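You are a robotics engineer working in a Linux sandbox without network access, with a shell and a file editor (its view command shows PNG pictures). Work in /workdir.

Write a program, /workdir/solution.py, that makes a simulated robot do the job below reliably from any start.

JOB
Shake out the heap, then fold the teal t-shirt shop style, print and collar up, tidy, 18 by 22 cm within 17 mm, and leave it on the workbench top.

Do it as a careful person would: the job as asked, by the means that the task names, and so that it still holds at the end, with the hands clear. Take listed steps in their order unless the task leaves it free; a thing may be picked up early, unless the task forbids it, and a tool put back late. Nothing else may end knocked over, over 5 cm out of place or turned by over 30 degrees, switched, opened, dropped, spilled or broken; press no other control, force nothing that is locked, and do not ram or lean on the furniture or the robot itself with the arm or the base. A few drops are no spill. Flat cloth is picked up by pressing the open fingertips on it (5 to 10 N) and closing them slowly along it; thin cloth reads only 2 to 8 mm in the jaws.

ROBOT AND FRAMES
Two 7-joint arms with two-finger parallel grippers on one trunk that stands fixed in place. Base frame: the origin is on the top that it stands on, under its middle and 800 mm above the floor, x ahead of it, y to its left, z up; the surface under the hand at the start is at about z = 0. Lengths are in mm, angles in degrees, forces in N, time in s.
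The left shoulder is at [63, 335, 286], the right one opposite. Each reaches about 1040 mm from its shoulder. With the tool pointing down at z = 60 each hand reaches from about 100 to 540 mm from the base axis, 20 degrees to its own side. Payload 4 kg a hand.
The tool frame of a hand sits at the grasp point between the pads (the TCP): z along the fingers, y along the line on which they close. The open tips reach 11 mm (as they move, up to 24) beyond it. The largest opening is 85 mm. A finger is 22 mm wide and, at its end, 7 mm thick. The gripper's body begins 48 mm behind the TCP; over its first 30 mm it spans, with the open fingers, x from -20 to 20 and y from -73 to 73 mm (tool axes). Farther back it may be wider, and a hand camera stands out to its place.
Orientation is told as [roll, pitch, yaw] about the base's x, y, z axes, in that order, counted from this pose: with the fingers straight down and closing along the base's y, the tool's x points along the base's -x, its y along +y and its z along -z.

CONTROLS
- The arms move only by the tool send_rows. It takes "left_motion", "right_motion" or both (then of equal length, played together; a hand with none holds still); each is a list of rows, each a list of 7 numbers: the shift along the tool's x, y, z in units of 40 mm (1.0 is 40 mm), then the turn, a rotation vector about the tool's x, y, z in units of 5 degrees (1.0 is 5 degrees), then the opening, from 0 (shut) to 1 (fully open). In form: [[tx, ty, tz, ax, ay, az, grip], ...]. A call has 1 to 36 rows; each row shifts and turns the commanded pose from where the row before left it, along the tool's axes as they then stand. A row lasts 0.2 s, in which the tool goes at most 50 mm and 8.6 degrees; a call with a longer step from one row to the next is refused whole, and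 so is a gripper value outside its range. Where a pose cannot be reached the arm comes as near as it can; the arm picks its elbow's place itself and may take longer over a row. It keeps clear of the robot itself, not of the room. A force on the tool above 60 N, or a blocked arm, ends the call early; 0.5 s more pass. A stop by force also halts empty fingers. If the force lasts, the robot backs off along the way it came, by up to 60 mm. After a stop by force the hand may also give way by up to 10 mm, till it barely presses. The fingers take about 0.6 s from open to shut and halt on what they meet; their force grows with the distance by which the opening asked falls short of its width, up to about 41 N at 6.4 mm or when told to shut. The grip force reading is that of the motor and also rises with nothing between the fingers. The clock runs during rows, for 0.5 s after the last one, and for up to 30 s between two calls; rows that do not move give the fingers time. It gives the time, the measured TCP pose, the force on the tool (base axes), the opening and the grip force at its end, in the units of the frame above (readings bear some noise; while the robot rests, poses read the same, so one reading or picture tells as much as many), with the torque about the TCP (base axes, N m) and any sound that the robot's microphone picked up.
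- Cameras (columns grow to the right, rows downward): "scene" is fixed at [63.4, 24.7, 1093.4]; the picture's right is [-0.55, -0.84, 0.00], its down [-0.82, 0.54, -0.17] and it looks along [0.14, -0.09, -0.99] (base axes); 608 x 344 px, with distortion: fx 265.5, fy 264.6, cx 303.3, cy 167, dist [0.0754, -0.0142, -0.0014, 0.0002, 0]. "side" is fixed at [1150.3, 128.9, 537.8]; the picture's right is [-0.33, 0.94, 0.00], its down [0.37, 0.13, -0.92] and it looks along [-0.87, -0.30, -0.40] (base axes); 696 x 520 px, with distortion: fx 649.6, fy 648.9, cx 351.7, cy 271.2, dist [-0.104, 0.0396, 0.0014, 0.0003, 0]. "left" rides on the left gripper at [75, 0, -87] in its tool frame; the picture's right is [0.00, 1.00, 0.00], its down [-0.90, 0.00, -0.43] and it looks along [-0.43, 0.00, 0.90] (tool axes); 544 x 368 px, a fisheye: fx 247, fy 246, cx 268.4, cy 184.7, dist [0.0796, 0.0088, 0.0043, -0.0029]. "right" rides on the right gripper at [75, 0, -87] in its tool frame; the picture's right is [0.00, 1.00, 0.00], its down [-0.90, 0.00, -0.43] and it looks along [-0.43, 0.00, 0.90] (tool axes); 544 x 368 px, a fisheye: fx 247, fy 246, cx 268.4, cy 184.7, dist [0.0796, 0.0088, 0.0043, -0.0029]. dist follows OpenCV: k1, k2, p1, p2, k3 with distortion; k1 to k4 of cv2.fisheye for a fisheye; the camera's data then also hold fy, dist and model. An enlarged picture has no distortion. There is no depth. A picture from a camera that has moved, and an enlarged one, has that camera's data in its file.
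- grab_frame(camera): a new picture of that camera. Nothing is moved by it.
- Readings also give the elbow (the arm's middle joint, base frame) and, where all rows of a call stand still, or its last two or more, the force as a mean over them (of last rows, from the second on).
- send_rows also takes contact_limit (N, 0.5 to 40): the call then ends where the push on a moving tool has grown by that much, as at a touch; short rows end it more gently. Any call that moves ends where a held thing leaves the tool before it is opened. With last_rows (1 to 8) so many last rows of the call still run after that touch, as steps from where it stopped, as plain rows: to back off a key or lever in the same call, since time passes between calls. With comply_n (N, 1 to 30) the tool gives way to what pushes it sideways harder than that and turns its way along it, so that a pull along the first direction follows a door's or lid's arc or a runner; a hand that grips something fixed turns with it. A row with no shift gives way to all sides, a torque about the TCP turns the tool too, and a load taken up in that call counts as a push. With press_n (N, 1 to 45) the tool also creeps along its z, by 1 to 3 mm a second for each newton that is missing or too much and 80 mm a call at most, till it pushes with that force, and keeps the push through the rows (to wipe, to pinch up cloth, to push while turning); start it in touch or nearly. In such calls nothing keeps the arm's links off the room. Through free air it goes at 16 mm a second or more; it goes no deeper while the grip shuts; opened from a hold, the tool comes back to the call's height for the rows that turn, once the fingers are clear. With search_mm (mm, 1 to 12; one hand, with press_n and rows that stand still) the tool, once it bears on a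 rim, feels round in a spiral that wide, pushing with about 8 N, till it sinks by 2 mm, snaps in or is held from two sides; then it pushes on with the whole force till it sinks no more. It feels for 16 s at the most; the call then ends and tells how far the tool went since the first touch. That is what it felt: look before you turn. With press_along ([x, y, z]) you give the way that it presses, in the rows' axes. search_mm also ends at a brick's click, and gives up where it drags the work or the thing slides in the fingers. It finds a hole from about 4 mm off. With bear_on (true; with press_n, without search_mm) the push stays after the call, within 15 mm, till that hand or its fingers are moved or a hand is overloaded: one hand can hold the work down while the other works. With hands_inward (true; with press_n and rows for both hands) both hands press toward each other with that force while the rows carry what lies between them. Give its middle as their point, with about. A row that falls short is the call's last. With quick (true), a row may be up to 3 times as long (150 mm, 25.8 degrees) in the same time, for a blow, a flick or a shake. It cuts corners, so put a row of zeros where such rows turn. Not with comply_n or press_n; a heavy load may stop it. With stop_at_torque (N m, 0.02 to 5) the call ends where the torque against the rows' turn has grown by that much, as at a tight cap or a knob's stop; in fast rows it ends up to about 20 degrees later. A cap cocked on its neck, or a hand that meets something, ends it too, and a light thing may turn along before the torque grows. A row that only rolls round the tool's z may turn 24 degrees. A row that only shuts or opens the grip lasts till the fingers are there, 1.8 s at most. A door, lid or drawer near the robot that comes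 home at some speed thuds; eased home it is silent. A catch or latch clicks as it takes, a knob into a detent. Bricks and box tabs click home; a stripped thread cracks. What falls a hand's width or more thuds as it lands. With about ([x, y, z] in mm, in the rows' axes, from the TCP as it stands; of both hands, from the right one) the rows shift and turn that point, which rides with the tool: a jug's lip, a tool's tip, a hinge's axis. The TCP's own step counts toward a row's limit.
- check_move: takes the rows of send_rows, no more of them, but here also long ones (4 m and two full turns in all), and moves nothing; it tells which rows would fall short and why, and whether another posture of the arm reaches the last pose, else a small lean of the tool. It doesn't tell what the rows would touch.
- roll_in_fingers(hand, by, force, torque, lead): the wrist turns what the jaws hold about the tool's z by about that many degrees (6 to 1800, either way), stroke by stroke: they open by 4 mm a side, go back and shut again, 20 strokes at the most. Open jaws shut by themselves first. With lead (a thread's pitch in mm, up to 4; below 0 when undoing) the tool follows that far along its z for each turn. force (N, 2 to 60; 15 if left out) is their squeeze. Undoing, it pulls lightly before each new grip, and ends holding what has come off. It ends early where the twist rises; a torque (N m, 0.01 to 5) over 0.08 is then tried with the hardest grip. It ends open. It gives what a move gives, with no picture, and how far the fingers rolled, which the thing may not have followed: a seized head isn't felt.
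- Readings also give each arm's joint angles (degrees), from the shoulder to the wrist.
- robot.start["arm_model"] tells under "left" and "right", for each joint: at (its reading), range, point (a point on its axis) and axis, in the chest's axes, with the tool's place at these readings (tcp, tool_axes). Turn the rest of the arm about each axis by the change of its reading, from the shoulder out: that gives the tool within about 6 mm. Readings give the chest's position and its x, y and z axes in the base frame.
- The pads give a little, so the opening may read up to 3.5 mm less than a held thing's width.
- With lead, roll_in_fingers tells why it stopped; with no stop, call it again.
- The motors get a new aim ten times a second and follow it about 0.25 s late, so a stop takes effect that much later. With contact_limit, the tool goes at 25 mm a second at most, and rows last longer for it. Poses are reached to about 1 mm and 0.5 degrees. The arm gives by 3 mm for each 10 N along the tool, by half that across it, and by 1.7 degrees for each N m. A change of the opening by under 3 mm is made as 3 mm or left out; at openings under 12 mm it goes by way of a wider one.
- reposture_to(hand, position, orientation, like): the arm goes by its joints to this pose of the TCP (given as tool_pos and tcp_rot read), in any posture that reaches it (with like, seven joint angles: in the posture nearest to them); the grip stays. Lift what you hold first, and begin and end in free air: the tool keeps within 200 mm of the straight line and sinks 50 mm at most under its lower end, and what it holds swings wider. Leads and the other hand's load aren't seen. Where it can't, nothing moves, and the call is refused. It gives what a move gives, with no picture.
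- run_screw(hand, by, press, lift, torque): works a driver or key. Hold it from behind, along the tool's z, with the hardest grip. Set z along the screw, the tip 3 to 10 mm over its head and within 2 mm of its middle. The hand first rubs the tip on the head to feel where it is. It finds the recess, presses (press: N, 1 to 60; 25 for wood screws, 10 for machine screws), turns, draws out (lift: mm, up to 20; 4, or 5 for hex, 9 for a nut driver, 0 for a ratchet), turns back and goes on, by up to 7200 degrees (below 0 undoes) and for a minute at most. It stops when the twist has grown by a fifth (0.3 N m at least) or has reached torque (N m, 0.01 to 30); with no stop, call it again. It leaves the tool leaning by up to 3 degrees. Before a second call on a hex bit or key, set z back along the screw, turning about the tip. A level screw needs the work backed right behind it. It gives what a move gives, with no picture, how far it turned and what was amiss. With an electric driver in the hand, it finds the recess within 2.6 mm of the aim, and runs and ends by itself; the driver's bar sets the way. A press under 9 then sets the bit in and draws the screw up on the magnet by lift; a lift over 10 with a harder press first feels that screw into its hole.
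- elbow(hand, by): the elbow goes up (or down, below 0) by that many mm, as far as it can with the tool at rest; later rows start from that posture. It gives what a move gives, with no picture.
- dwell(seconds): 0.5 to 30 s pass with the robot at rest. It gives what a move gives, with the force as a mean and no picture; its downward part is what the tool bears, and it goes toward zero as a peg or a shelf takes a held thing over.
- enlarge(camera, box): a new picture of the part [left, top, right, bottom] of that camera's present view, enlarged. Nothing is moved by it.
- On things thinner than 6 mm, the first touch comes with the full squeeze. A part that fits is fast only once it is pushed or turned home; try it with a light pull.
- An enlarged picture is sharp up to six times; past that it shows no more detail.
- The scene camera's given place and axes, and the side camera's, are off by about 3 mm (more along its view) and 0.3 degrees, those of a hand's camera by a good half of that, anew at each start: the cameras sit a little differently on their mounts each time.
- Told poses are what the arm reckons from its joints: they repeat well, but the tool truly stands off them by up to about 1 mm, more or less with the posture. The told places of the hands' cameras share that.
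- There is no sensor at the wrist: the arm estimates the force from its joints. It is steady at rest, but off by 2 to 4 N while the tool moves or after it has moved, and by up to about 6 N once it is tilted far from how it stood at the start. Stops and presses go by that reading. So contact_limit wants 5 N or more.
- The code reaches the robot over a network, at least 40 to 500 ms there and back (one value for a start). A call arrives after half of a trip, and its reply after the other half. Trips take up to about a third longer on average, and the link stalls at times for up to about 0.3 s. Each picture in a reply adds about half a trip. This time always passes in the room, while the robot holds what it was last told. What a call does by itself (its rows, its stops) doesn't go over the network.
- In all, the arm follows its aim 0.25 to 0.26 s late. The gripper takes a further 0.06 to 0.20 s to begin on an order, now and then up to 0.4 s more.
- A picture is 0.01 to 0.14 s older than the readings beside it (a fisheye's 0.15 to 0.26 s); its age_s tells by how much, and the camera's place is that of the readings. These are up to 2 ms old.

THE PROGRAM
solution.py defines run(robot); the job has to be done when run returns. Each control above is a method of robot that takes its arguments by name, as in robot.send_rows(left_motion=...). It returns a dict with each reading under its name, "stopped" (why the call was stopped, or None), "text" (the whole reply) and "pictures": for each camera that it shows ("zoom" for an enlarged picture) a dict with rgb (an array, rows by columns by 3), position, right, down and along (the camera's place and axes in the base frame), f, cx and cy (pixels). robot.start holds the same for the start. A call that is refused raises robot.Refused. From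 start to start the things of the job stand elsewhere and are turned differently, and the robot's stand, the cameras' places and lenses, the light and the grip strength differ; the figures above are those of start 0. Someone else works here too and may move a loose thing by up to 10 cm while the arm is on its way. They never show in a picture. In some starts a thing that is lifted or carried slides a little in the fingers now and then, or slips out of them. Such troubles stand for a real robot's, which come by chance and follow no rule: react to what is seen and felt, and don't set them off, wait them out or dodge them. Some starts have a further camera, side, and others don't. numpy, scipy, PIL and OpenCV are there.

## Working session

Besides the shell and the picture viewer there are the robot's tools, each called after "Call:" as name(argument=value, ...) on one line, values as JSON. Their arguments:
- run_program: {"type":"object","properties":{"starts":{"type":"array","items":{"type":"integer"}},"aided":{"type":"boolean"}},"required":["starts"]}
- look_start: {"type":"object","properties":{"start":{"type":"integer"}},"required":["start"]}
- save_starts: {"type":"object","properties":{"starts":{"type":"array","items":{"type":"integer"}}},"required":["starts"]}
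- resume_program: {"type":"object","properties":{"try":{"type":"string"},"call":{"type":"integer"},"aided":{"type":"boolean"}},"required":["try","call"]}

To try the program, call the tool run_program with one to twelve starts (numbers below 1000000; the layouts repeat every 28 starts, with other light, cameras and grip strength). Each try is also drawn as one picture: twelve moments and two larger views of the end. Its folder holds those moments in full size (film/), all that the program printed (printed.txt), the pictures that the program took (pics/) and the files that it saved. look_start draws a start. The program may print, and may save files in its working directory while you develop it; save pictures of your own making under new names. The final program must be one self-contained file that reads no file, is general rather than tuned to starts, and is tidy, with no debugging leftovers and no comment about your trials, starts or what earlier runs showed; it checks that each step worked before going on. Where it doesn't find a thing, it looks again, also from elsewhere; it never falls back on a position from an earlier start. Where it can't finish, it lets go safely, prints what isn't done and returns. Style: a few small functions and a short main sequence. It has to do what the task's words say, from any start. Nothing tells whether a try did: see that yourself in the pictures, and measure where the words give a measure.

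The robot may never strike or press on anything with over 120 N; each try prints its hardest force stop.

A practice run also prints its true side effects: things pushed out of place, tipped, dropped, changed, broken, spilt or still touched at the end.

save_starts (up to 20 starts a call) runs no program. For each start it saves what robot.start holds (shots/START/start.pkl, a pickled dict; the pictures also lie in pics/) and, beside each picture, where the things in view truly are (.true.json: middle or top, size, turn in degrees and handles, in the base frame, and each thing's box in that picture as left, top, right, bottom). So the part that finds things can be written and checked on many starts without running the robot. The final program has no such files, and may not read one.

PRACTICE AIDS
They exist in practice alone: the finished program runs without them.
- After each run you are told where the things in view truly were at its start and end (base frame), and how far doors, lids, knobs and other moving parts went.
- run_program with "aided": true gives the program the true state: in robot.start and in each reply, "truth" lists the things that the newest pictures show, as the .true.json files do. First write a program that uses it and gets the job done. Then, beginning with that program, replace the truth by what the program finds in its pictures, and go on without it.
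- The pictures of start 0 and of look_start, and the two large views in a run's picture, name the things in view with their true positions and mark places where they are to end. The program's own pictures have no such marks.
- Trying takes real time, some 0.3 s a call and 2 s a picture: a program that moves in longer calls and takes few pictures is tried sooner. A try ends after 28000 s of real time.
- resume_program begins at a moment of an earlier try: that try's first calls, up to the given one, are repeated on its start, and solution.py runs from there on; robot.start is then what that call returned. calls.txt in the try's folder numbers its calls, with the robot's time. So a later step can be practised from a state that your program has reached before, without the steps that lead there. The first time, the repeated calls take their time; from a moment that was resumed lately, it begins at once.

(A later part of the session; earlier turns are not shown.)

```bash
cd /workdir; cat dev/motion.py dev/vision.py dev/shirt.py
```

```text
"""Shakes out a t-shirt, lays it flat on its print, and folds it shop style.

Lengths are in mm and angles in degrees, in the robot's base frame. A "frame" (x, y, angle)
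places the shirt's own coordinates on the bench: origin at the back of the neck, y toward the collar.
"""
import contextlib

import cv2
import numpy as np
from scipy.optimize import least_squares
from scipy.spatial.transform import Rotation

HANDS = ("left", "right")
UPPER_ARM, FOREARM, WRIST_TO_TIP = 421.0, 314.0, 333.5
TIP = 24.0                # shut fingertips beyond the TCP
OPEN, PINCH = 85.0, 44.0    # the largest opening, and the one that a pinch begins with
DOWN = np.diag([-1.0, 1.0, -1.0])
UP = np.array([0.0, 0.0, 1.0])
MAST = np.array([(0.0, 0, 0), (0, 0, 90), (-141, 0, 1000)])    # the camera's mast


class Trouble(Exception):
    """A step did not work; the shirt is put down and looked at again."""


class Lost(Exception):
    """The shirt cannot be found."""


# ---------------------------------------------------------------- geometry

def norm(v):
    return np.linalg.norm(v, axis=-1)


def unit(v):
    return np.asarray(v, float) / np.maximum(norm(v), 1e-9)[..., None]


def heading(v):
    return np.degrees(np.arctan2(v[..., 1], v[..., 0]))


def toward(angle):
    return np.stack([np.cos(np.radians(angle)), np.sin(np.radians(angle))], -1)


def across(v):
    return np.stack([-v[..., 1], v[..., 0]], -1)


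def between(a, b):
    return np.degrees(np.arccos(np.clip((unit(a) * unit(b)).sum(-1), -1, 1)))


def wrap(angle, period=360):
    return (angle + period / 2) % period - period / 2


def over(value):
    return np.maximum(value, 0)


def at(xy, z):
    xy = np.asarray(xy, float)[..., :2]
    return np.concatenate([xy, np.broadcast_to(z, xy.shape[:-1])[..., None]], -1)


def gap(point, a, b):
    """Distance, seen from above, of a point from the stretch between a and b."""
    way, offset = b[..., :2] - a[..., :2], point[..., :2] - a[..., :2]
    share = np.clip((offset * way).sum(-1) / ((way * way).sum(-1) + 1e-9), 0, 1)
    return norm(offset - share[..., None] * way)


def apart(a, b):
    """The least distance between two chains of straight links, each given by its joints."""
    def dot(p, q):
        return np.einsum("...i,...i", p, q)

    u, v = np.diff(a, axis=-2)[..., :, None, :], np.diff(b, axis=-2)[..., None, :, :]
    w = a[..., :-1, None, :] - b[..., None, :-1, :]
    uu, vv, uv, uw, vw, s = dot(u, u) + 1e-6, dot(v, v) + 1e-6, dot(u, v), dot(u, w), dot(v, w), 0.5
    for _ in range(3):
        t = np.clip((vw + s * uv) / vv, 0, 1)
        s = np.clip((t * uv - uw) / uu, 0, 1)
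    return np.sqrt(over(dot(w, w) + s * (s * uu + 2 * uw) + t * (t * vv - 2 * vw - 2 * s * uv)).min((-1, -2)))


def place(frame, points):
    """Points given in a frame (or in many frames), in the base frame; a height is kept."""
    points = np.asarray(points, float)
    x_axis = toward(frame[..., None, 2])
    xy = frame[..., None, :2] + points[:, :1] * x_axis + points[:, 1:2] * across(x_axis)
    return at(xy, points[:, 2]) if points.shape[1] == 3 else xy


def within(frame, points):
    """Base-frame points in a frame's own coordinates."""
    return (np.asarray(points)[..., :2] - frame[:2]) @ toward(frame[2] + np.array([0, 90])).T


def along(polygon, spacing):
    """Evenly spaced points on a closed polygon."""
    return np.vstack([np.linspace(a, b, int(np.ceil(norm(b - a) / spacing)), endpoint=False)
                      for a, b in zip(polygon, np.roll(polygon, -1, 0))])


# ---------------------------------------------------------------- arms

def pose(tip, yaw, lean=(0, 0), opening=0):
    """Fingertip place, yaw, the way the fingers lean (degrees, as a level vector), opening."""
    p = np.zeros((*np.broadcast_shapes(np.shape(tip)[:-1], np.shape(yaw), np.shape(lean)[:-1]), 7))
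    p[..., :3], p[..., 3], p[..., 4:6], p[..., 6] = tip, yaw, lean, opening
    return p


def axes_of(p):
    lean = Rotation.from_rotvec([p[5], -p[4], 0], degrees=True)
    return (lean * Rotation.from_euler("z", p[3], degrees=True)).as_matrix() @ DOWN


def finger_axis(lean):
    angle = np.radians(norm(lean))
    return at(unit(lean) * np.sin(angle)[..., None], -np.cos(angle))


def camera_link(p):
    """The hand's camera at a pose, as a link that stands out from the hand."""
    root = p[..., :3] - 111 * finger_axis(p[..., 4:6])
    return np.stack([root, root - at(80 * toward(p[..., 3]), 0)], -2)


def arm_links(shoulder, tip, lean):
    """An elbow-up arm's joints (palm, wrist, elbow, shoulder) and its strain, 0 where the pose is comfortable."""
    axis = finger_axis(lean)
    wrist = tip - WRIST_TO_TIP * axis
    span, ahead = norm(wrist - shoulder), unit(wrist - shoulder)
    forward = np.clip((UPPER_ARM ** 2 + span ** 2 - FOREARM ** 2) / (2 * span), -UPPER_ARM, UPPER_ARM)
    upward = np.sqrt(UPPER_ARM ** 2 - forward ** 2)
    elbow = shoulder + ahead * forward[..., None] + unit(UP - ahead[..., 2:] * ahead) * upward[..., None]
    outward = unit((tip - shoulder)[..., :2])
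    elbow_out, wrist_out = (((joint - shoulder)[..., :2] * outward).sum(-1) for joint in (elbow, wrist))
    links = np.stack(np.broadcast_arrays(tip - 90 * axis, wrist, elbow, shoulder), -2)
    return links, (over(span - 712) + over(275 - span) + over(200 - wrist_out) + over(35 - elbow_out)
                   + 5 * over(between(wrist - elbow, axis) - 109) + over(105 - apart(links, MAST)))


class Arms:
    def __init__(self, robot):
        self.robot = robot
        self.reading = dict(robot.start)
        model = robot.start["arm_model"]
        self.shoulder = {h: at(model[h]["point"][0], 0) + robot.start["chest position"] for h in HANDS}
        self.base_sign = {h: np.sign(model[h]["axis"][0][2]) for h in HANDS}
        self.wrist_sign = {h: np.sign(np.dot(model[h]["axis"][6], model[h]["tool_axes"][2])) for h in HANDS}
        self.opening = {h: min(self.width(h), OPEN) for h in HANDS}

    def width(self, hand):
        return self.reading[hand + "_gripper_width"]

    def holds(self, hand):
        return self.opening[hand] < 10 and self.width(hand) > 1.2

    def tool(self, hand):
        turn = Rotation.from_euler("xyz", self.reading[hand + "_tcp_rot"], degrees=True)
        return np.array(self.reading[hand + "_tool_pos"], float), turn.as_matrix() @ DOWN

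    def wrist(self, hand):
        tcp, axes = self.tool(hand)
        return tcp - (WRIST_TO_TIP - TIP) * axes[:, 2]

    def bearing(self, hand, xy):
        return heading(np.asarray(xy)[..., :2] - self.shoulder[hand][:2])

    def now(self, hand):
        tcp, axes = self.tool(hand)
        lean = unit(axes[:2, 2]) * between(axes[:, 2], -UP)
        upright = Rotation.from_rotvec([-lean[1], lean[0], 0], degrees=True).as_matrix() @ axes
        by_joint = self.bearing(hand, tcp) + 180 - self.wrist_sign[hand] * self.reading[hand + "_joint angles"][6]
        yaw = by_joint + wrap(heading(-upright[:, 0]) - by_joint)
        return pose(tcp + TIP * axes[:, 2], yaw, lean, self.opening[hand])

    def bodies(self):
        """The robot and its mast as spheres (x, y, z, radius)."""
        links = [((0, 0, 0), (0, 0, 45), 52), ((35, 0, 90), (-75, 0, 90), 34), (*MAST[1:], 24)]
        for hand in HANDS:
            shoulder, elbow, wrist = self.shoulder[hand], self.reading[hand + "_elbow"], self.wrist(hand)
            links += [(at(shoulder, 0), shoulder, 56), (shoulder, elbow, 66), (elbow, wrist, 66),
                      (wrist, self.tool(hand)[0], 72)]
        return np.array([[*p, radius] for a, b, radius in links for p in np.linspace(a, b, 24)])

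    def reach(self, hand, tip, yaw=None, lean=(0, 0), opening=None):
        """The pose at a tip, leaning as near to the wish as the arm's reach allows."""
        tip, extra = np.asarray(tip, float), np.arange(-45, 71, 2.5)
        leans = np.asarray(lean) + extra[:, None] * toward(self.bearing(hand, tip))
        cost = 10 * arm_links(self.shoulder[hand], tip, leans)[1] + np.abs(extra)
        cost += 100 * over(norm(leans) - 38 - tip[2] / 4)
        middle = self.bearing(hand, tip) + 180
        yaw = np.clip(self.now(hand)[3] if yaw is None else yaw, middle - 155, middle + 155)
        return pose(tip, yaw, leans[np.argmin(cost)], self.opening[hand] if opening is None else opening)

    def send(self, rows, **options):
        self.reading.update(self.robot.send_rows(**{h + "_motion": r for h, r in rows.items()}, **options))
        return self.reading["stopped"]

    def rows(self, hand, poses):
        tcp, axes = self.tool(hand)
        rows = []
        for p in poses:
            new_axes = axes_of(p)
            new_tcp = p[:3] - TIP * new_axes[:, 2]
            turn = Rotation.from_matrix(axes.T @ new_axes).as_rotvec(degrees=True)
            rows.append([*(axes.T @ (new_tcp - tcp) / 40), *(turn / 5), p[6] / OPEN])
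            tcp, axes = new_tcp, new_axes
        return np.array(rows).tolist()

    def follow(self, ways, step=44.0, **options):
        """Takes each hand through its list of poses, all hands in time with each other."""
        ways = {h: np.array([self.now(h), *way]) for h, way in ways.items()}
        legs = np.diff(list(ways.values()), axis=1)
        counts = np.maximum(norm(legs[..., :3]) / step, norm(legs[..., 3:6]) / 7).max(0).astype(int) + 1
        paths = {h: np.vstack([np.linspace(way[i], way[i + 1], count + 1)[1:] for i, count in enumerate(counts)])
                 for h, way in ways.items()}
        for first in range(0, counts.sum(), 36):
            parts = {h: path[first:first + 36] for h, path in paths.items()}
            self.opening.update({h: part[-1][6] for h, part in parts.items()})
            stopped = self.send({h: self.rows(h, part) for h, part in parts.items()}, **options)
            if stopped and "contact_limit" in options:
                return True
            if stopped or any(norm(self.now(h)[:3] - part[-1][:3]) > 30 for h, part in parts.items()):
                raise Trouble(stopped or "a hand fell short of its aim")
        return False

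    def raise_elbows(self):
        for hand in HANDS:
            sideways = across(toward(self.bearing(hand, self.wrist(hand))))
            if abs((self.reading[hand + "_elbow"] - self.shoulder[hand])[:2] @ sideways) > 90:
                self.reading.update(self.robot.elbow(hand=hand, by=200))

    def swing(self, hand, p):
        """Takes an empty hand to a pose by its joints, elbow up. Tells whether it got there."""
        shoulder, axes = self.shoulder[hand], axes_of(p)
        _, wrist, elbow, _ = arm_links(shoulder, p[:3], p[4:6])[0]
        bearing = self.bearing(hand, wrist)
        like = [self.base_sign[hand] * bearing, between(elbow - shoulder, UP), 0,
                between(elbow - shoulder, wrist - elbow), 0, between(wrist - elbow, axes[:, 2]),
                self.wrist_sign[hand] * wrap(bearing + 180 - p[3])]
        try:
            self.reading.update(self.robot.reposture_to(
                hand=hand, position=(p[:3] - TIP * axes[:, 2]).tolist(), like=np.array(like).tolist(),
                orientation=Rotation.from_matrix(axes @ DOWN).as_euler("xyz", degrees=True).tolist()))
        except self.robot.Refused:
            return False
        return norm(self.now(hand)[:3] - p[:3]) < 30

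    def circle(self, hand, goal):
        """Takes an empty hand to a pose on a way round its own base."""
        shoulder, ends = self.shoulder[hand][:2], np.array([self.now(hand), goal])
        way = np.linspace(*ends, 5)
        way[:, :2] = shoulder + (np.linspace(*norm(ends[:, :2] - shoulder), 5)[:, None]
                                 * toward(np.linspace(*self.bearing(hand, ends), 5)))
        for p in way[1:]:
            self.follow({hand: [self.reach(hand, p[:3], p[3], p[4:6])]})
            self.raise_elbows()


# ---------------------------------------------------------------- pictures

def project(picture, points):
    """Pixels of base-frame points in a picture; -1 for points that it cannot show."""
    local = (points - picture["position"]) @ np.array([picture["right"], picture["down"], picture["along"]]).T
    depth = np.maximum(local[..., 2], 1e-6)
    x, y = local[..., 0] / depth, local[..., 1] / depth
    r2 = x * x + y * y
    k = picture.get("dist")
    if picture.get("model") == "fisheye":
        angle = np.arctan(np.sqrt(r2))
        scale = angle * np.polyval([*k[3::-1], 1], angle ** 2) / np.sqrt(r2 + 1e-12)
        x, y = x * scale, y * scale
    elif k is not None:
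        scale = np.polyval([k[4], k[1], k[0], 1], r2)
        x, y = (x * scale + 2 * k[2] * x * y + k[3] * (r2 + 2 * x * x),
                y * scale + k[2] * (r2 + 2 * y * y) + 2 * k[3] * x * y)
    pixels = np.stack([picture["cx"] + picture["f"] * x, picture["cy"] + picture.get("fy", picture["f"]) * y], -1)
    return np.where((r2 < 3.0)[..., None], pixels, -1)


class Grid:
    """A square of the bench plane as an image: columns along x, rows along y."""

    def __init__(self, middle, size, cell):
        self.origin, self.cell, self.count = np.asarray(middle[:2], float) - size / 2, cell, int(size / cell)
        self.xy = self.place(np.stack(np.meshgrid(np.arange(self.count), np.arange(self.count)), -1))

    def place(self, cells):
        return self.origin + cells * self.cell

    def cells(self, xy):
        return (np.asarray(xy)[..., :2] - self.origin) / self.cell

    def read(self, image, xy):
        cells = np.clip(np.rint(self.cells(xy)).astype(int), 0, self.count - 1)
        return image[cells[..., 1], cells[..., 0]]

    def warp(self, picture, image, height=0.0):
        pixels = project(picture, at(self.xy, height)).astype(np.float32)
        return cv2.remap(image, pixels, None, cv2.INTER_LINEAR)


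def grow(mask, cells):
    """Dilates a mask, or erodes it where cells is below zero."""
    disc = cv2.getStructuringElement(cv2.MORPH_ELLIPSE, (2 * abs(cells) + 1,) * 2)
    return (cv2.dilate if cells > 0 else cv2.erode)(mask.astype(np.uint8), disc) > 0


def largest_part(mask):
    """The largest connected part of a mask, with its holes filled."""
    contours = cv2.findContours(mask.astype(np.uint8), cv2.RETR_EXTERNAL, cv2.CHAIN_APPROX_NONE)[0]
    part = np.zeros(mask.shape, np.uint8)
    if contours:
        cv2.drawContours(part, [max(contours, key=cv2.contourArea)], -1, 1, -1)
    return part > 0


def convex(mask):
    hull = np.zeros(mask.shape, np.uint8)
    if mask.any():
        cv2.fillConvexPoly(hull, cv2.convexHull(cv2.findNonZero(mask.astype(np.uint8))), 1)
    return hull > 0


def depth_in(mask):
    """Distance in cells from a mask's edge: above zero inside it, below zero outside."""
    inside, outside = (cv2.distanceTransform(m.astype(np.uint8), cv2.DIST_L2, 5) for m in (mask, ~mask))
    return np.where(mask, inside - 0.5, 0.5 - outside)


def is_teal(rgb):
    red, green, blue = np.moveaxis(rgb.astype(np.float32), -1, 0)
    return (green - red > 0.12 * (green + red) + 4) & (np.abs(green - blue) < 0.14 * (green + blue) + 2)


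def clear_pixels(picture, bodies):
    """Where a picture shows the room, not the robot (given as spheres) or the lens's rim."""
    rows, columns = picture["rgb"].shape[:2]
    clear = np.zeros((rows, columns), np.uint8)
    clear[2:-2, 2:-2] = 1
    depths = (bodies[:, :3] - picture["position"]) @ picture["along"]
    for (column, row), depth, radius in zip(project(picture, bodies[:, :3]), depths, bodies[:, 3]):
        if depth > 130 and (column, row) != (-1, -1):
            cv2.circle(clear, (int(column), int(row)), int(picture["f"] * radius / depth), 0, -1)
    if picture.get("model") == "fisheye":
        row, column = np.mgrid[:rows, :columns]
        right, down = (column - picture["cx"]) / picture["f"], (row - picture["cy"]) / picture["f"]
        fingers = (down > 0.1) & ((np.abs(right) > 0.28) | (down > 0.52))
        clear[fingers | (np.hypot(right, down) > 1.15)] = 0
    return clear


class View:
    """Some pictures of the same moment, and the robot's body as it stood then."""

    def __init__(self, pictures, bodies):
        self.pictures = [(p, clear_pixels(p, bodies)) for p in pictures]

    def layers(self, grid, height=0.0):
        """Each picture on a grid: its colours, where they count, and whether a hand's camera took it."""
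        for picture, clear in self.pictures:
            yield (grid.warp(picture, picture["rgb"], height), grid.warp(picture, clear, height) > 0,
                   picture.get("model") == "fisheye")


class Bench:
    """The map of the bench: how far a place is from any obstacle (room) and from the top's rim (inland).

    Every picture votes on each cell that it shows.
    """

    def __init__(self):
        self.grid = Grid((200, 0), 2400, 6)
        self.votes = np.zeros((self.grid.count,) * 2)
        self.room = self.inland = np.full(self.votes.shape, -100.0)

    def find_cloth(self, view):
        """The middle of the largest teal patch, or None."""
        teal = np.any([is_teal(rgb) for rgb, _, _ in view.layers(self.grid, 20)], 0)
        patch = largest_part(grow(grow(teal, -2), 2))
        return self.grid.xy[patch].mean(0) if patch.sum() * self.grid.cell ** 2 > 8000 else None

    def add(self, view, cloth_middle):
        for rgb, seen, close in view.layers(self.grid):
            cloth = largest_part(is_teal(rgb) & (norm(self.grid.xy - cloth_middle) < 330))
            colour = np.log(cv2.GaussianBlur(rgb.astype(np.float32), (0, 0), 0.8) + 8)
            light, tint = colour.mean(-1), colour - colour.mean(-1, keepdims=True)
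            slope = np.hypot(*(cv2.Sobel(light, -1, *d) for d in ((1, 0), (0, 1)))) / 8
            seen, cloth = grow(seen, -2), grow(cloth, 3)
            smooth = seen & (slope < 0.025) & ~cloth
            seeds = smooth & (self.room > 40 if self.room.max() > 40 else grow(cloth, 10))
            if seeds.sum() < 150:
                continue
            alike = (norm(tint - np.median(tint[seeds], 0)) < 0.08) & (np.abs(light - np.median(light[seeds])) < 0.42)
            labels = cv2.connectedComponents(grow(grow(smooth & alike, -2), 2).astype(np.uint8), connectivity=4)[1]
            roots = np.bincount(labels[seeds], minlength=labels.max() + 1)
            roots[0] = 0
            bare = grow((roots > 0.3 * roots.max())[labels], 1)
            self.votes += np.where(bare, 1, np.where(cloth, 0.2, -0.45) * seen) * (1 if close else 0.3)
            self.votes = np.clip(self.votes, -2, 2)
            top = grow(grow(self.votes > 0, 3), -3)
            hull = convex(largest_part(top))
            self.room, self.inland = depth_in(top & hull) * self.grid.cell, depth_in(hull) * self.grid.cell

    def room_at(self, xy):
        return self.grid.read(self.room, xy)

    def inland_at(self, xy):
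        return self.grid.read(self.inland, xy)


# ---------------------------------------------------------------- the shirt

def both_sides(half):
    half = np.array(half, float)
    return np.vstack([half, half[::-1] * [-1, 1]])


COLLAR, HEM, SIDE = 13.0, -418.0, 155.0
INSET, TIP_INSET = 26.0, 32.0    # how far inside an edge or a tip the cloth is held
OUTLINE = both_sides([(10, -3), (30, 0), (52, COLLAR), (62, 4), (143, -34), (200, -72), (249, -115),
                      (189, -187), (SIDE, -170), (SIDE, HEM)])
RIM = along(OUTLINE, 6)
BODY = RIM[np.where(RIM[:, 1] > -190, np.abs(RIM[:, 0]) < 120, True)]
COVER = np.vstack([along(OUTLINE, 50), np.mgrid[-90:91:60, -360:-59:60].reshape(2, -1).T])


class Sight:
    """The shirt's silhouette on the bench. The scene camera counts only where no hand's camera sees."""

    def __init__(self, view, middle):
        self.grid = Grid(middle, 1020, 2)
        teal, seen, light = np.zeros((3, self.grid.count, self.grid.count), np.float32)
        for rgb, clear, close in view.layers(self.grid, 4):
            weight = clear * (1.0 if close else 0.01)
            teal, seen, light = teal + weight * is_teal(rgb), seen + weight, light + weight * rgb[..., 0]
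        self.take(largest_part(grow(grow(teal > 0.6 * seen, 4), -4)))
        if self.area:
            self.hidden = (seen[grow(self.mask, 4) & ~self.mask] == 0).mean()
            light /= seen + 1e-6
            self.printed = grow(self.mask, -2) & (teal < 0.4 * seen) & (light > 2 * np.median(light[self.mask]))

    def take(self, mask):
        self.mask, self.area = mask, mask.sum() * self.grid.cell ** 2
        self.depth = cv2.GaussianBlur(depth_in(mask), (0, 0), 1) * self.grid.cell
        if self.area:
            self.middle = self.grid.xy[mask].mean(0)
            self.rim = self.grid.xy[mask & ~grow(mask, -1)]
            self.hull = cv2.convexHull(self.rim.astype(np.float32))[:, 0].astype(float)

    def depth_at(self, xy):
        cells = self.grid.cells(xy).astype(np.float32).reshape(1, -1, 2)
        return cv2.remap(self.depth, cells, None, cv2.INTER_LINEAR, borderMode=cv2.BORDER_REPLICATE)[0]

    def print_area(self):
        return self.printed.sum() * self.grid.cell ** 2

    def fit(self, points, guess=None):
        """The frame in which most of some outline points lie on the silhouette's edge."""
        guesses = self.guesses() if guess is None else [guess]
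        fits = [least_squares(lambda f: self.depth_at(place(f, points)), frame, loss="arctan", f_scale=7,
                              jac=lambda f: self.slopes(f, points), max_nfev=25) for frame in guesses]
        return min(fits, key=lambda fit: fit.cost).x

    def slopes(self, frame, points):
        steps = np.diag([1, 1, 0.3])
        return np.stack([(self.depth_at(place(frame + d, points)) - self.depth_at(place(frame - d, points)))
                         / (2 * d.sum()) for d in steps], -1)

    def guesses(self):
        coarse = cv2.GaussianBlur(self.mask.astype(np.float32), (0, 0), 4)[::3, ::3]
        edges = 0.004 * coarse - cv2.Laplacian(coarse, -1)
        centre, found = np.array([0, HEM / 2]), []
        for angle in range(0, 360, 4):
            turned = place(np.array([0.0, 0.0, angle]), np.vstack([OUTLINE, (0, 0)]) - centre)
            stencil = np.zeros((101, 101), np.float32)
            cv2.fillPoly(stencil, [np.rint(turned[:-1] / (3 * self.grid.cell) + 50).astype(np.int32)], 1)
            _, score, _, cell = cv2.minMaxLoc(cv2.filter2D(edges, -1, stencil, borderType=cv2.BORDER_CONSTANT))
            found.append((score, *(self.grid.place(3 * np.array(cell)) + turned[-1]), angle))
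        return np.array(sorted(found, reverse=True))[:8, 1:]

    def matches(self, frame, points):
        """The share of some outline points that lie on the silhouette's edge."""
        return (np.abs(self.depth_at(place(frame, points))) < 11).mean()

    def edge(self, frame, mark):
        """The place to pinch the rim near a mark (a point and the way outward there), and that way."""
        point, outward = place(frame, mark[:1])[0], place(frame * (0, 0, 1), mark[1:])[0]
        offsets = self.rim - point
        score = offsets @ outward - (offsets @ across(outward)) ** 2 / 40 - 3 * over(norm(offsets) - 60)
        return self.rim[np.argmax(score)] - INSET * outward, outward

    def bounds(self, frame):
        """The silhouette's lowest and highest x and y in a frame."""
        rim = within(frame, self.rim)
        return rim.min(0), rim.max(0)

    def squared(self, frame):
        """The frame, near a given one, along the sides of the silhouette's rectangle."""
        angle = frame[2] + wrap(cv2.minAreaRect(self.hull.astype(np.float32))[2] - frame[2], 90)
        low, high = self.bounds(np.array([0, 0, angle]))
        return np.append(place(np.array([0, 0, angle]), [((low[0] + high[0]) / 2, high[1] - COLLAR)])[0], angle)

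    def tip(self, point):
        """A place to pinch the tip of cloth at a point of the rim, and the way that the tip points."""
        near = self.grid.xy[self.mask & (norm(self.grid.xy - point) < 45)]
        outward = unit(point - near.mean(0))
        return point - TIP_INSET * outward, outward

    def tips(self):
        """Corners of the silhouette, each with how blunt it is."""
        cover = cv2.GaussianBlur(self.mask.astype(np.float32), (0, 0), 20 / self.grid.cell)
        corners, found = self.hull, []
        while len(corners):
            blunt = self.grid.read(cover, corners)
            found.append((corners[np.argmin(blunt)], blunt.min()))
            corners = corners[norm(corners - found[-1][0]) > 50]
        return found

    def corner(self, frame, near):
        """The silhouette's corner near a point of a frame, or None."""
        point = place(frame, [near])[0]
        corner, blunt = min(self.tips(), key=lambda tip: norm(tip[0] - point) + 300 * tip[1])
        return corner if norm(corner - point) < 120 and blunt < 0.42 else None

    def ends(self):
        """The two points of the silhouette that lie farthest apart."""
        distance = norm(self.hull[:, None] - self.hull)
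        return self.hull[list(np.unravel_index(np.argmax(distance), distance.shape))]
```

```bash
cd /workdir; cat dev/paths.py dev/plan.py
```

```text
# ---------------------------------------------------------------- paths, in the cloth's frame

WIDTH, LENGTH, TOLERANCE = 180.0, 220.0, 17.0
STRIP, HANG = 480.0, 540.0    # the shirt's length when it hangs from a tip, and the hand's height then
SIDE_BEND, TOP_BEND = 9.0, 18.0    # cloth that a fold's bend takes up
MIRROR = np.array([-1, 1])

# Marks: places on the outline, each with the way outward there.
SLEEVE = np.array([(245, -112), (1, 0)])
HEM_CORNER = np.array([(SIDE, HEM), (0.71, -0.71)])
HEM_SIDE = np.array([(SIDE, HEM + 20), (1, 0)])
SHOULDER = np.array([(80, -4), (0.42, 0.91)])

# Pairs of marks to lay the shirt by, each with the stretches of its outline that show those corners to be true.
SIDE_HOLD = np.array([HEM_CORNER, SLEEVE]), [RIM[(RIM[:, 0] > 40) & ((RIM[:, 1] > -190) == top)] for top in (0, 1)]
HEM_HOLD = np.array([HEM_CORNER, HEM_CORNER * MIRROR]), [RIM[RIM[:, 1] < -300]]


def grips_at(marks):
    return marks[:, 0] - TIP_INSET * marks[:, 1]


def laying(grips, shape, tilt=0):
    """Both hands' paths from where the cloth hangs from two grips to where it lies drawn out.

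    It hangs tilted at first, the first hand higher, and then level.
    """
    onward = across(unit(grips[0] - grips[1]))
    onward *= np.sign((grips[0] - shape.mean(0)) @ onward)
    length = grips[0] @ onward - (shape @ onward).min()
    behind = np.array([length + 30, length + 30, length - 20, *(length * np.array([0.72, 0.48, 0.24])), 0])
    paths = at(grips[:, None] - behind[:, None] * onward, np.maximum(behind, 10))
    half = (grips[0] - grips[1]) / 2
    rise = norm(half) * np.sin(np.radians(tilt))
    paths[:, 0] += np.outer([1, -1], at(half * (np.cos(np.radians(tilt)) - 1), rise)) - 0.6 * abs(rise) * UP
    return paths


def turning(start, end):
    """Both hands' paths between two pairs of places, as if they held a bar, and the bar's turn on the way."""
    share = np.linspace(0, 1, 6)[1:-1, None]
    first, last = (pair[0][..., None, :] - pair[1][..., None, :] for pair in (start, end))
    turns = wrap(heading(last) - heading(first)) * share[:, 0]
    span = (1 - share) * norm(first[..., :2])[..., None] + share * norm(last[..., :2])[..., None]
    half = at(span * toward(heading(first) + turns), ((1 - share) * first + share * last)[..., 2]) / 2
    middle = sum(weight * (pair[0] + pair[1])[..., None, :] / 2 for weight, pair in ((1 - share, start), (share, end)))
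    return middle + half, middle - half, turns


def arc(start, end, landing):
    angles = np.linspace(0.5, np.pi, 7)
    share = (1 - np.cos(angles)) / 2
    heights = 0.42 * norm(np.subtract(end, start)) * np.sin(angles) + landing * share
    return np.vstack([at(start, 0), at(np.add(start, share[:, None] * np.subtract(end, start)), heights)])


LAND = 12, 16, 22


def side_fold(grips, crease):
    """The paths that fold a side over along x = crease."""
    return [arc((x, y), (2 * crease - x + np.sign(crease) * SIDE_BEND, y), LAND[int(y > -200)]) for x, y in grips]


def top_fold(grips):
    """The paths that fold the collar's end down onto the hem."""
    return [arc((x, y), (x, 2 * (COLLAR - LENGTH) - y - TOP_BEND), LAND[2]) for x, y in grips]


FOLDS = [*(side_fold(grips_at(np.array([SLEEVE, HEM_SIDE])) * (side, 1), side * WIDTH / 2) for side in (1, -1)),
         top_fold(grips_at(np.array([SHOULDER, SHOULDER * MIRROR])))]


# ---------------------------------------------------------------- choosing places

POST = np.array([-35.0, 0.0])    # the mast, seen from above, where it passes the wrists
LEANS = np.mgrid[-30:61:15, 0:29:14].reshape(2, -1).T    # outward, and with the wrist to the arm's own side


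def other(hand):
    return HANDS[1 - HANDS.index(hand)]


def keep_off(distance, least):
    return 7 * over(least - distance) + 0.5 * over(least + 50 - distance)


def lean_cost(lean, height):
    return lean * np.where(height < 100, 0.6, 0.2) + 5 * over(lean - 32 - height / 4)


class Planner:
    """Costs, roughly in mm of shortfall, of places for the hands and the cloth.

    Rough costs see the arms from above; they pick the few places for which the arms' links are worked out.
    """

    def __init__(self, arms, bench):
        self.arms, self.bench = arms, bench
        self.foot = {h: np.array([at(shoulder, 0), shoulder]) for h, shoulder in arms.shoulder.items()}
        radius, height, lean = np.meshgrid(np.arange(5, 1500, 10), np.arange(0, 640, 20), np.arange(-35, 71, 5),
                                           indexing="ij")
        shoulder, ahead = arms.shoulder["left"], np.array([1.0, 0.0])
        strain = arm_links(shoulder, at(shoulder[:2] + radius[..., None] * ahead, height), lean[..., None] * ahead)[1]
        self.table = (3 * strain + lean_cost(np.abs(lean), height)).min(-1)

    def extent(self, hand, tips):
        """How far out the arm reaches, seen from above: near its base the wrist lies beyond the fingers."""
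        offset = (tips - self.arms.shoulder[hand])[..., :2]
        return self.arms.shoulder[hand][:2] + unit(offset) * np.maximum(norm(offset), 275)[..., None]

    def tight(self, hand, tips):
        """The cost of places for the fingers: near things on the bench, the robot's feet or the bench's rim."""
        room, inland = self.bench.room_at(tips), self.bench.inland_at(tips)
        low = 3 * over(48 - room) + 0.7 * over(80 - room) + keep_off(norm(tips[..., :2]), 115)
        return (np.where(tips[..., 2] < 140, low, 1.5 * over(20 - inland))
                + keep_off(norm((tips - self.arms.shoulder[hand])[..., :2]), 135)
                + 8 * over(np.abs(self.arms.bearing(hand, tips)) - 135))

    def effort(self, hand, tips):
        """The rough cost of places for one hand."""
        shoulder, extent = self.arms.shoulder[hand], self.extent(hand, tips)
        radius = np.minimum(norm((tips - shoulder)[..., :2]), 1490)
        mast, base = (gap(post, shoulder, extent) for post in (POST, self.arms.shoulder[other(hand)]))
        return (self.table[(radius / 10).astype(int), np.rint(tips[..., 2] / 20).astype(int)] + self.tight(hand, tips)
                + keep_off(mast, 110) + keep_off(base, 135) + 4 * over(-50 - self.bench.inland_at(extent)))

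    def crowding(self, left, right):
        """The rough cost of the arms' nearness to each other."""
        a, b = (self.arms.shoulder[h][:2] for h in HANDS)
        left, right = self.extent("left", left), self.extent("right", right)

        def parted(p, q, start, end):
            return ((p - start) * across(end - start)).sum(-1) * ((q - start) * across(end - start)).sum(-1) < 0

        distance = np.minimum(gap(left, b, right), gap(right, a, left))
        return keep_off(np.where(parted(a, left, b, right) & parted(b, right, a, left), -distance, distance), 135)

    def posture(self, hand, tips, leans):
        """An arm's links for places and leans of its fingers, and the cost of that."""
        links, strain = arm_links(self.arms.shoulder[hand], tips, leans)
        return links, (4 * strain + lean_cost(norm(leans), tips[..., 2]) + self.tight(hand, tips)
                       + keep_off(apart(links, MAST), 105) + keep_off(apart(links, self.foot[other(hand)]), 125)
                       + 4 * over(-90 - self.bench.inland_at(links[..., 1, :])))

    def leaning(self, *places):
        """The cost of a list of places for each hand, and how the hands then lean to keep clear of each other."""
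        leans, links, costs, each = [], [], [], np.arange(len(places[0]))
        for hand, tips in zip(HANDS, places):
            shoulder = self.arms.shoulder[hand]
            outward = unit((tips - shoulder)[:, None, :2])
            leans.append(LEANS[:, :1] * outward - np.sign(shoulder[1]) * LEANS[:, 1:] * across(outward))
            for found, value in zip((links, costs), self.posture(hand, tips[:, None], leans[-1])):
                found.append(value)
        picks = [cost.argmin(1) for cost in costs]
        for i in (1, 0, 1):
            fixed = each, picks[1 - i]
            total = costs[i] + costs[1 - i][fixed][:, None] + keep_off(apart(links[i], links[1 - i][fixed][:, None]), 125)
            picks[i] = total.argmin(1)
        return total.min(1), [lean[each, pick] for lean, pick in zip(leans, picks)]

    def paths(self, left, right, rough=False):
        """The cost of one path for each hand: its worst point, and a little of the rest."""
        if rough:
            cost = 0.5 * (self.effort("left", left) + self.effort("right", right)) + 0.1 * self.crowding(left, right)
        else:
            cost = self.leaning(left.reshape(-1, 3), right.reshape(-1, 3))[0].reshape(left.shape[:-1])
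        return cost.max(-1) + 0.3 * cost.mean(-1)

    def pair(self, frames, paths, rough=False):
        """The cost of two paths in a frame, when they are shared out among the hands in the better way."""
        paths = [place(frames, path[[0, 2, 4, -1]]) for path in paths]
        return np.minimum(self.paths(*paths, rough), self.paths(*paths[::-1], rough))

    def cramped(self, points, margin=15):
        """The cost of cloth that lies at some points: worst against the robot, milder near anything else."""
        posts = np.min([norm(points - post[:2]) for post in (MAST[0], *self.arms.shoulder.values())], 0)
        short = over(margin - self.bench.room_at(points))
        return 2 * short.max(-1) + 5 * short.mean(-1) + 10 * over(72 - posts.min(-1))

    def places(self, shape, cost, margin=15, count=300):
        """Good frames for cloth of some shape, several at each angle, with their costs."""
        spots = self.bench.grid.xy[::4, ::4].reshape(-1, 2)
        spots, found = spots[(self.bench.room_at(spots) > 0) & (norm(spots - (250, 0)) < 800)], []
        for angle in np.arange(-180, 180, 7.5):
            cramped = self.cramped(place(at(spots, angle), shape), margin)
            free = np.argsort(cramped)[:max(20, (cramped < 300).sum())]
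            frames = at(spots[free], angle)
            rough = cramped[free] + cost(frames, True)
            found += [(rough[i] + 15 * rank, *frames[i]) for rank, i in enumerate(np.argsort(rough)[:20])]
        frames = np.array(sorted(found))[:count, 1:]
        return frames, self.cramped(place(frames, shape), margin) + cost(frames, False)

    def fold_places(self):
        """The frames in which the flat shirt can best be folded, with their costs."""
        frames, costs = self.places(COVER, lambda frames, rough: sum(self.pair(frames, f, rough) for f in FOLDS), count=400)
        best = np.argsort(costs)[:150]
        return frames[best], costs[best]

    def lay(self, frames, paths, held=None, rough=False):
        """The cost of taking cloth that is held at two places to two paths in a frame, and along them."""
        ways, turn = [place(frames, path[[0, 1, 3, 5, 6]]) for path in paths], 0
        if held is not None:
            *leads, turns = turning(at(held, 200), [way[..., 0, :] for way in ways])
            ways, turn = [np.concatenate(parts, -2) for parts in zip(leads, ways)], np.abs(turns[..., -1])
        return self.paths(*ways, rough) + 0.15 * turn

    def sleeve_hand(self):
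        """The hand that had best hold the sleeve when the shirt is laid by its side."""
        (frames, costs), grips = self.fold_places(), grips_at(SIDE_HOLD[0])
        left, right = ((costs + self.lay(frames, laying(order, COVER))).min() for order in (grips[::-1] * MIRROR, grips))
        note(f"sleeve hand {left:.0f} {right:.0f} best place {frames[0].round()} {costs[0]:.0f}")
        return "left" if left + 150 < right else "right"

    def strip(self, hand, start, head_hand):
        """Where one hand hangs and shakes the shirt, and the frame in which it then draws it out."""
        def cost(frames, rough):
            ends = {h: place(frames, [(0, 0 if h == head_hand else 30 - STRIP, 0)]) for h in HANDS}
            drawing = self.effort(hand, place(frames, [(0, -STRIP, 300), (0, -STRIP / 2, 160), (0, 0, 0)])).max(-1)
            return (self.paths(*ends.values(), rough) + drawing + 0.1 * self.crowding(*ends.values())[..., 0]
                    + 0.05 * norm(ends[other(head_hand)][..., 0, :2] - start))

        frames, costs = self.places([(0, y) for y in np.linspace(-STRIP, -60, 6)], cost, 110)
        frame = frames[np.argmin(costs)]
        tail = place(frame, [(0, -STRIP)])[0]
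        spots = self.bench.grid.xy[::3, ::3].reshape(-1, 2)
        spots = spots[self.bench.room_at(spots) > 0]
        ways = np.concatenate([np.linspace(end, spots, 7, axis=1)[:, 1:] for end in (start, tail)], 1)
        costs = (self.effort(hand, at(spots, HANG)) + self.effort(hand, at(ways, 300)).max(-1)
                 + self.cramped(ways, 100) + 0.1 * norm(spots - start) + 0.2 * norm(spots - tail))
        return spots[np.argmin(costs)], frame

    def grip(self, hand, way, outward, turns=0, beside=None):
        """A way of poses with its yaws, and its first lean, chosen for a pinch. The other hand's way may lie beside it."""
        swivel, lean = (grid.ravel() for grid in np.meshgrid(np.arange(-90, 91, 15), np.arange(-35, 36, 2.5)))
        middles = self.arms.bearing(hand, way) + 180
        yaw = middles[0] + wrap(heading(outward) + np.array([[90], [-90]]) + swivel - middles[0])
        ways = pose(way[:, :3], yaw[..., None] + turns, way[:, 4:6])
        ways[..., 0, 4:6] = lean[:, None] * toward(yaw)
        links, cost = self.posture(hand, way[0, :3], ways[..., 0, 4:6])
        twists, cameras = np.abs(ways[..., 3] - middles), camera_link(ways)
        cost += 0.8 * np.abs(swivel) + 0.05 * twists.max(-1) + 0.5 * over(twists.max(-1) - 150) + 5 * over(twists[..., 0] - 150)
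        cost += sum(2 * over(105 - apart(cameras, post).min(-1)) for post in (MAST, *self.foot.values()))
        knuckles = 60 * toward(ways[..., [0, -1], 3] + 90)
        cost += sum(over(15 - self.bench.room_at(way[[0, -1], :2] + side * knuckles)).max(-1) for side in (1, -1)) / 2
        if beside is not None:
            arm = arm_links(self.arms.shoulder[other(hand)], beside[:, :3], beside[:, 4:6])[0]
            cost += keep_off(apart(links, arm[0]), 125) + keep_off(apart(cameras, arm).min(-1), 80)
            cost += keep_off(apart(cameras, camera_link(beside)).min(-1), 65)
        note(f"grip {hand} cost {cost.min():.0f} swivel {swivel[np.argmin(cost) % len(swivel)]} lean {lean[np.argmin(cost) % len(lean)]}")
        return ways[np.unravel_index(np.argmin(cost), cost.shape)]

    def ways(self, paths, outwards, turns=0):
        """The poses of both hands along paths that begin with a pinch."""
        aside = heading(paths[1] - paths[0])
        ways = {h: pose(path, yaw, lean)
                for h, path, yaw, lean in zip(HANDS, paths, (aside, aside + 180), self.leaning(*paths)[1])}
        for i in (0, 1, 0):
            ways[HANDS[i]] = self.grip(HANDS[i], ways[HANDS[i]], outwards[i], turns, ways[HANDS[1 - i]])
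        return ways

    def viewpoints(self, target, turn):
        """Poses from which the hands' cameras see a place, for the hands that can get there."""
        offsets = np.vstack([r * toward(np.arange(turn, turn + 360, 20)) for r in (100, 170, 240, 310, 380)])
        tips = np.vstack([at(target + offsets, z) for z in (330, 380, 430)])
        leans = unit(target - tips[:, :2]) * np.degrees(np.arctan(norm(target - tips[:, :2]) / tips[:, 2]))[:, None]
        plain = 0.5 * (430 - tips[:, 2]) + 2 * over(norm(leans) - 22) + 0.3 * over(-self.bench.room_at(tips) - 60)
        costs = {}
        for hand in HANDS:
            shoulder = self.arms.shoulder[hand]
            links, strain = arm_links(shoulder, tips, leans)
            wrists = links[:, 1]
            clear = np.minimum(gap(POST, shoulder, wrists), gap(POST, wrists, tips))
            costs[hand] = (plain + 10 * strain + 5 * over(185 - clear) + 0.02 * norm((tips - shoulder)[:, :2])
                           + 5 * over(230 - gap(self.arms.shoulder[other(hand)], wrists, tips)))
        both = (costs["left"][:, None] + costs["right"] + 4 * self.crowding(tips[:, None], tips)
                + 3 * over(280 - norm(tips[:, None, :2] - tips[:, :2])))
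        picks = dict(zip(HANDS, np.unravel_index(np.argmin(both), both.shape)))
        if both.min() > 260:
            hand = min(HANDS, key=lambda h: costs[h].min())
            picks = {hand: np.argmin(costs[hand])}
        poses = {}
        for hand, i in picks.items():
            middle = self.arms.bearing(hand, tips[i]) + 180
            twist = wrap(heading(leans[i]) + 180 - middle)
            poses[hand] = pose(tips[i], middle + (twist if abs(twist) < 150 else wrap(twist, 180)), leans[i], OPEN)
        return poses

    def parking(self, hand, busy):
        """A resting pose clear of the places that the other hand goes to."""
        shoulder = self.arms.shoulder[hand]
        spots = at(shoulder[:2] + 330 * toward(np.sign(shoulder[1]) * np.arange(-50, 101, 10)), 330)[:, None]
        apart = np.minimum(gap(spots, self.arms.shoulder[other(hand)], busy), gap(busy, shoulder, spots)).min(-1)
        costs = (3 * over(280 - apart) + 0.4 * over(-self.bench.room_at(spots[:, 0]))
                 + 0.05 * norm(spots[:, 0] - self.arms.now(hand)[:3]))
        spot = spots[np.argmin(costs), 0]
        return self.arms.reach(hand, spot, self.arms.bearing(hand, spot) + 180)
```

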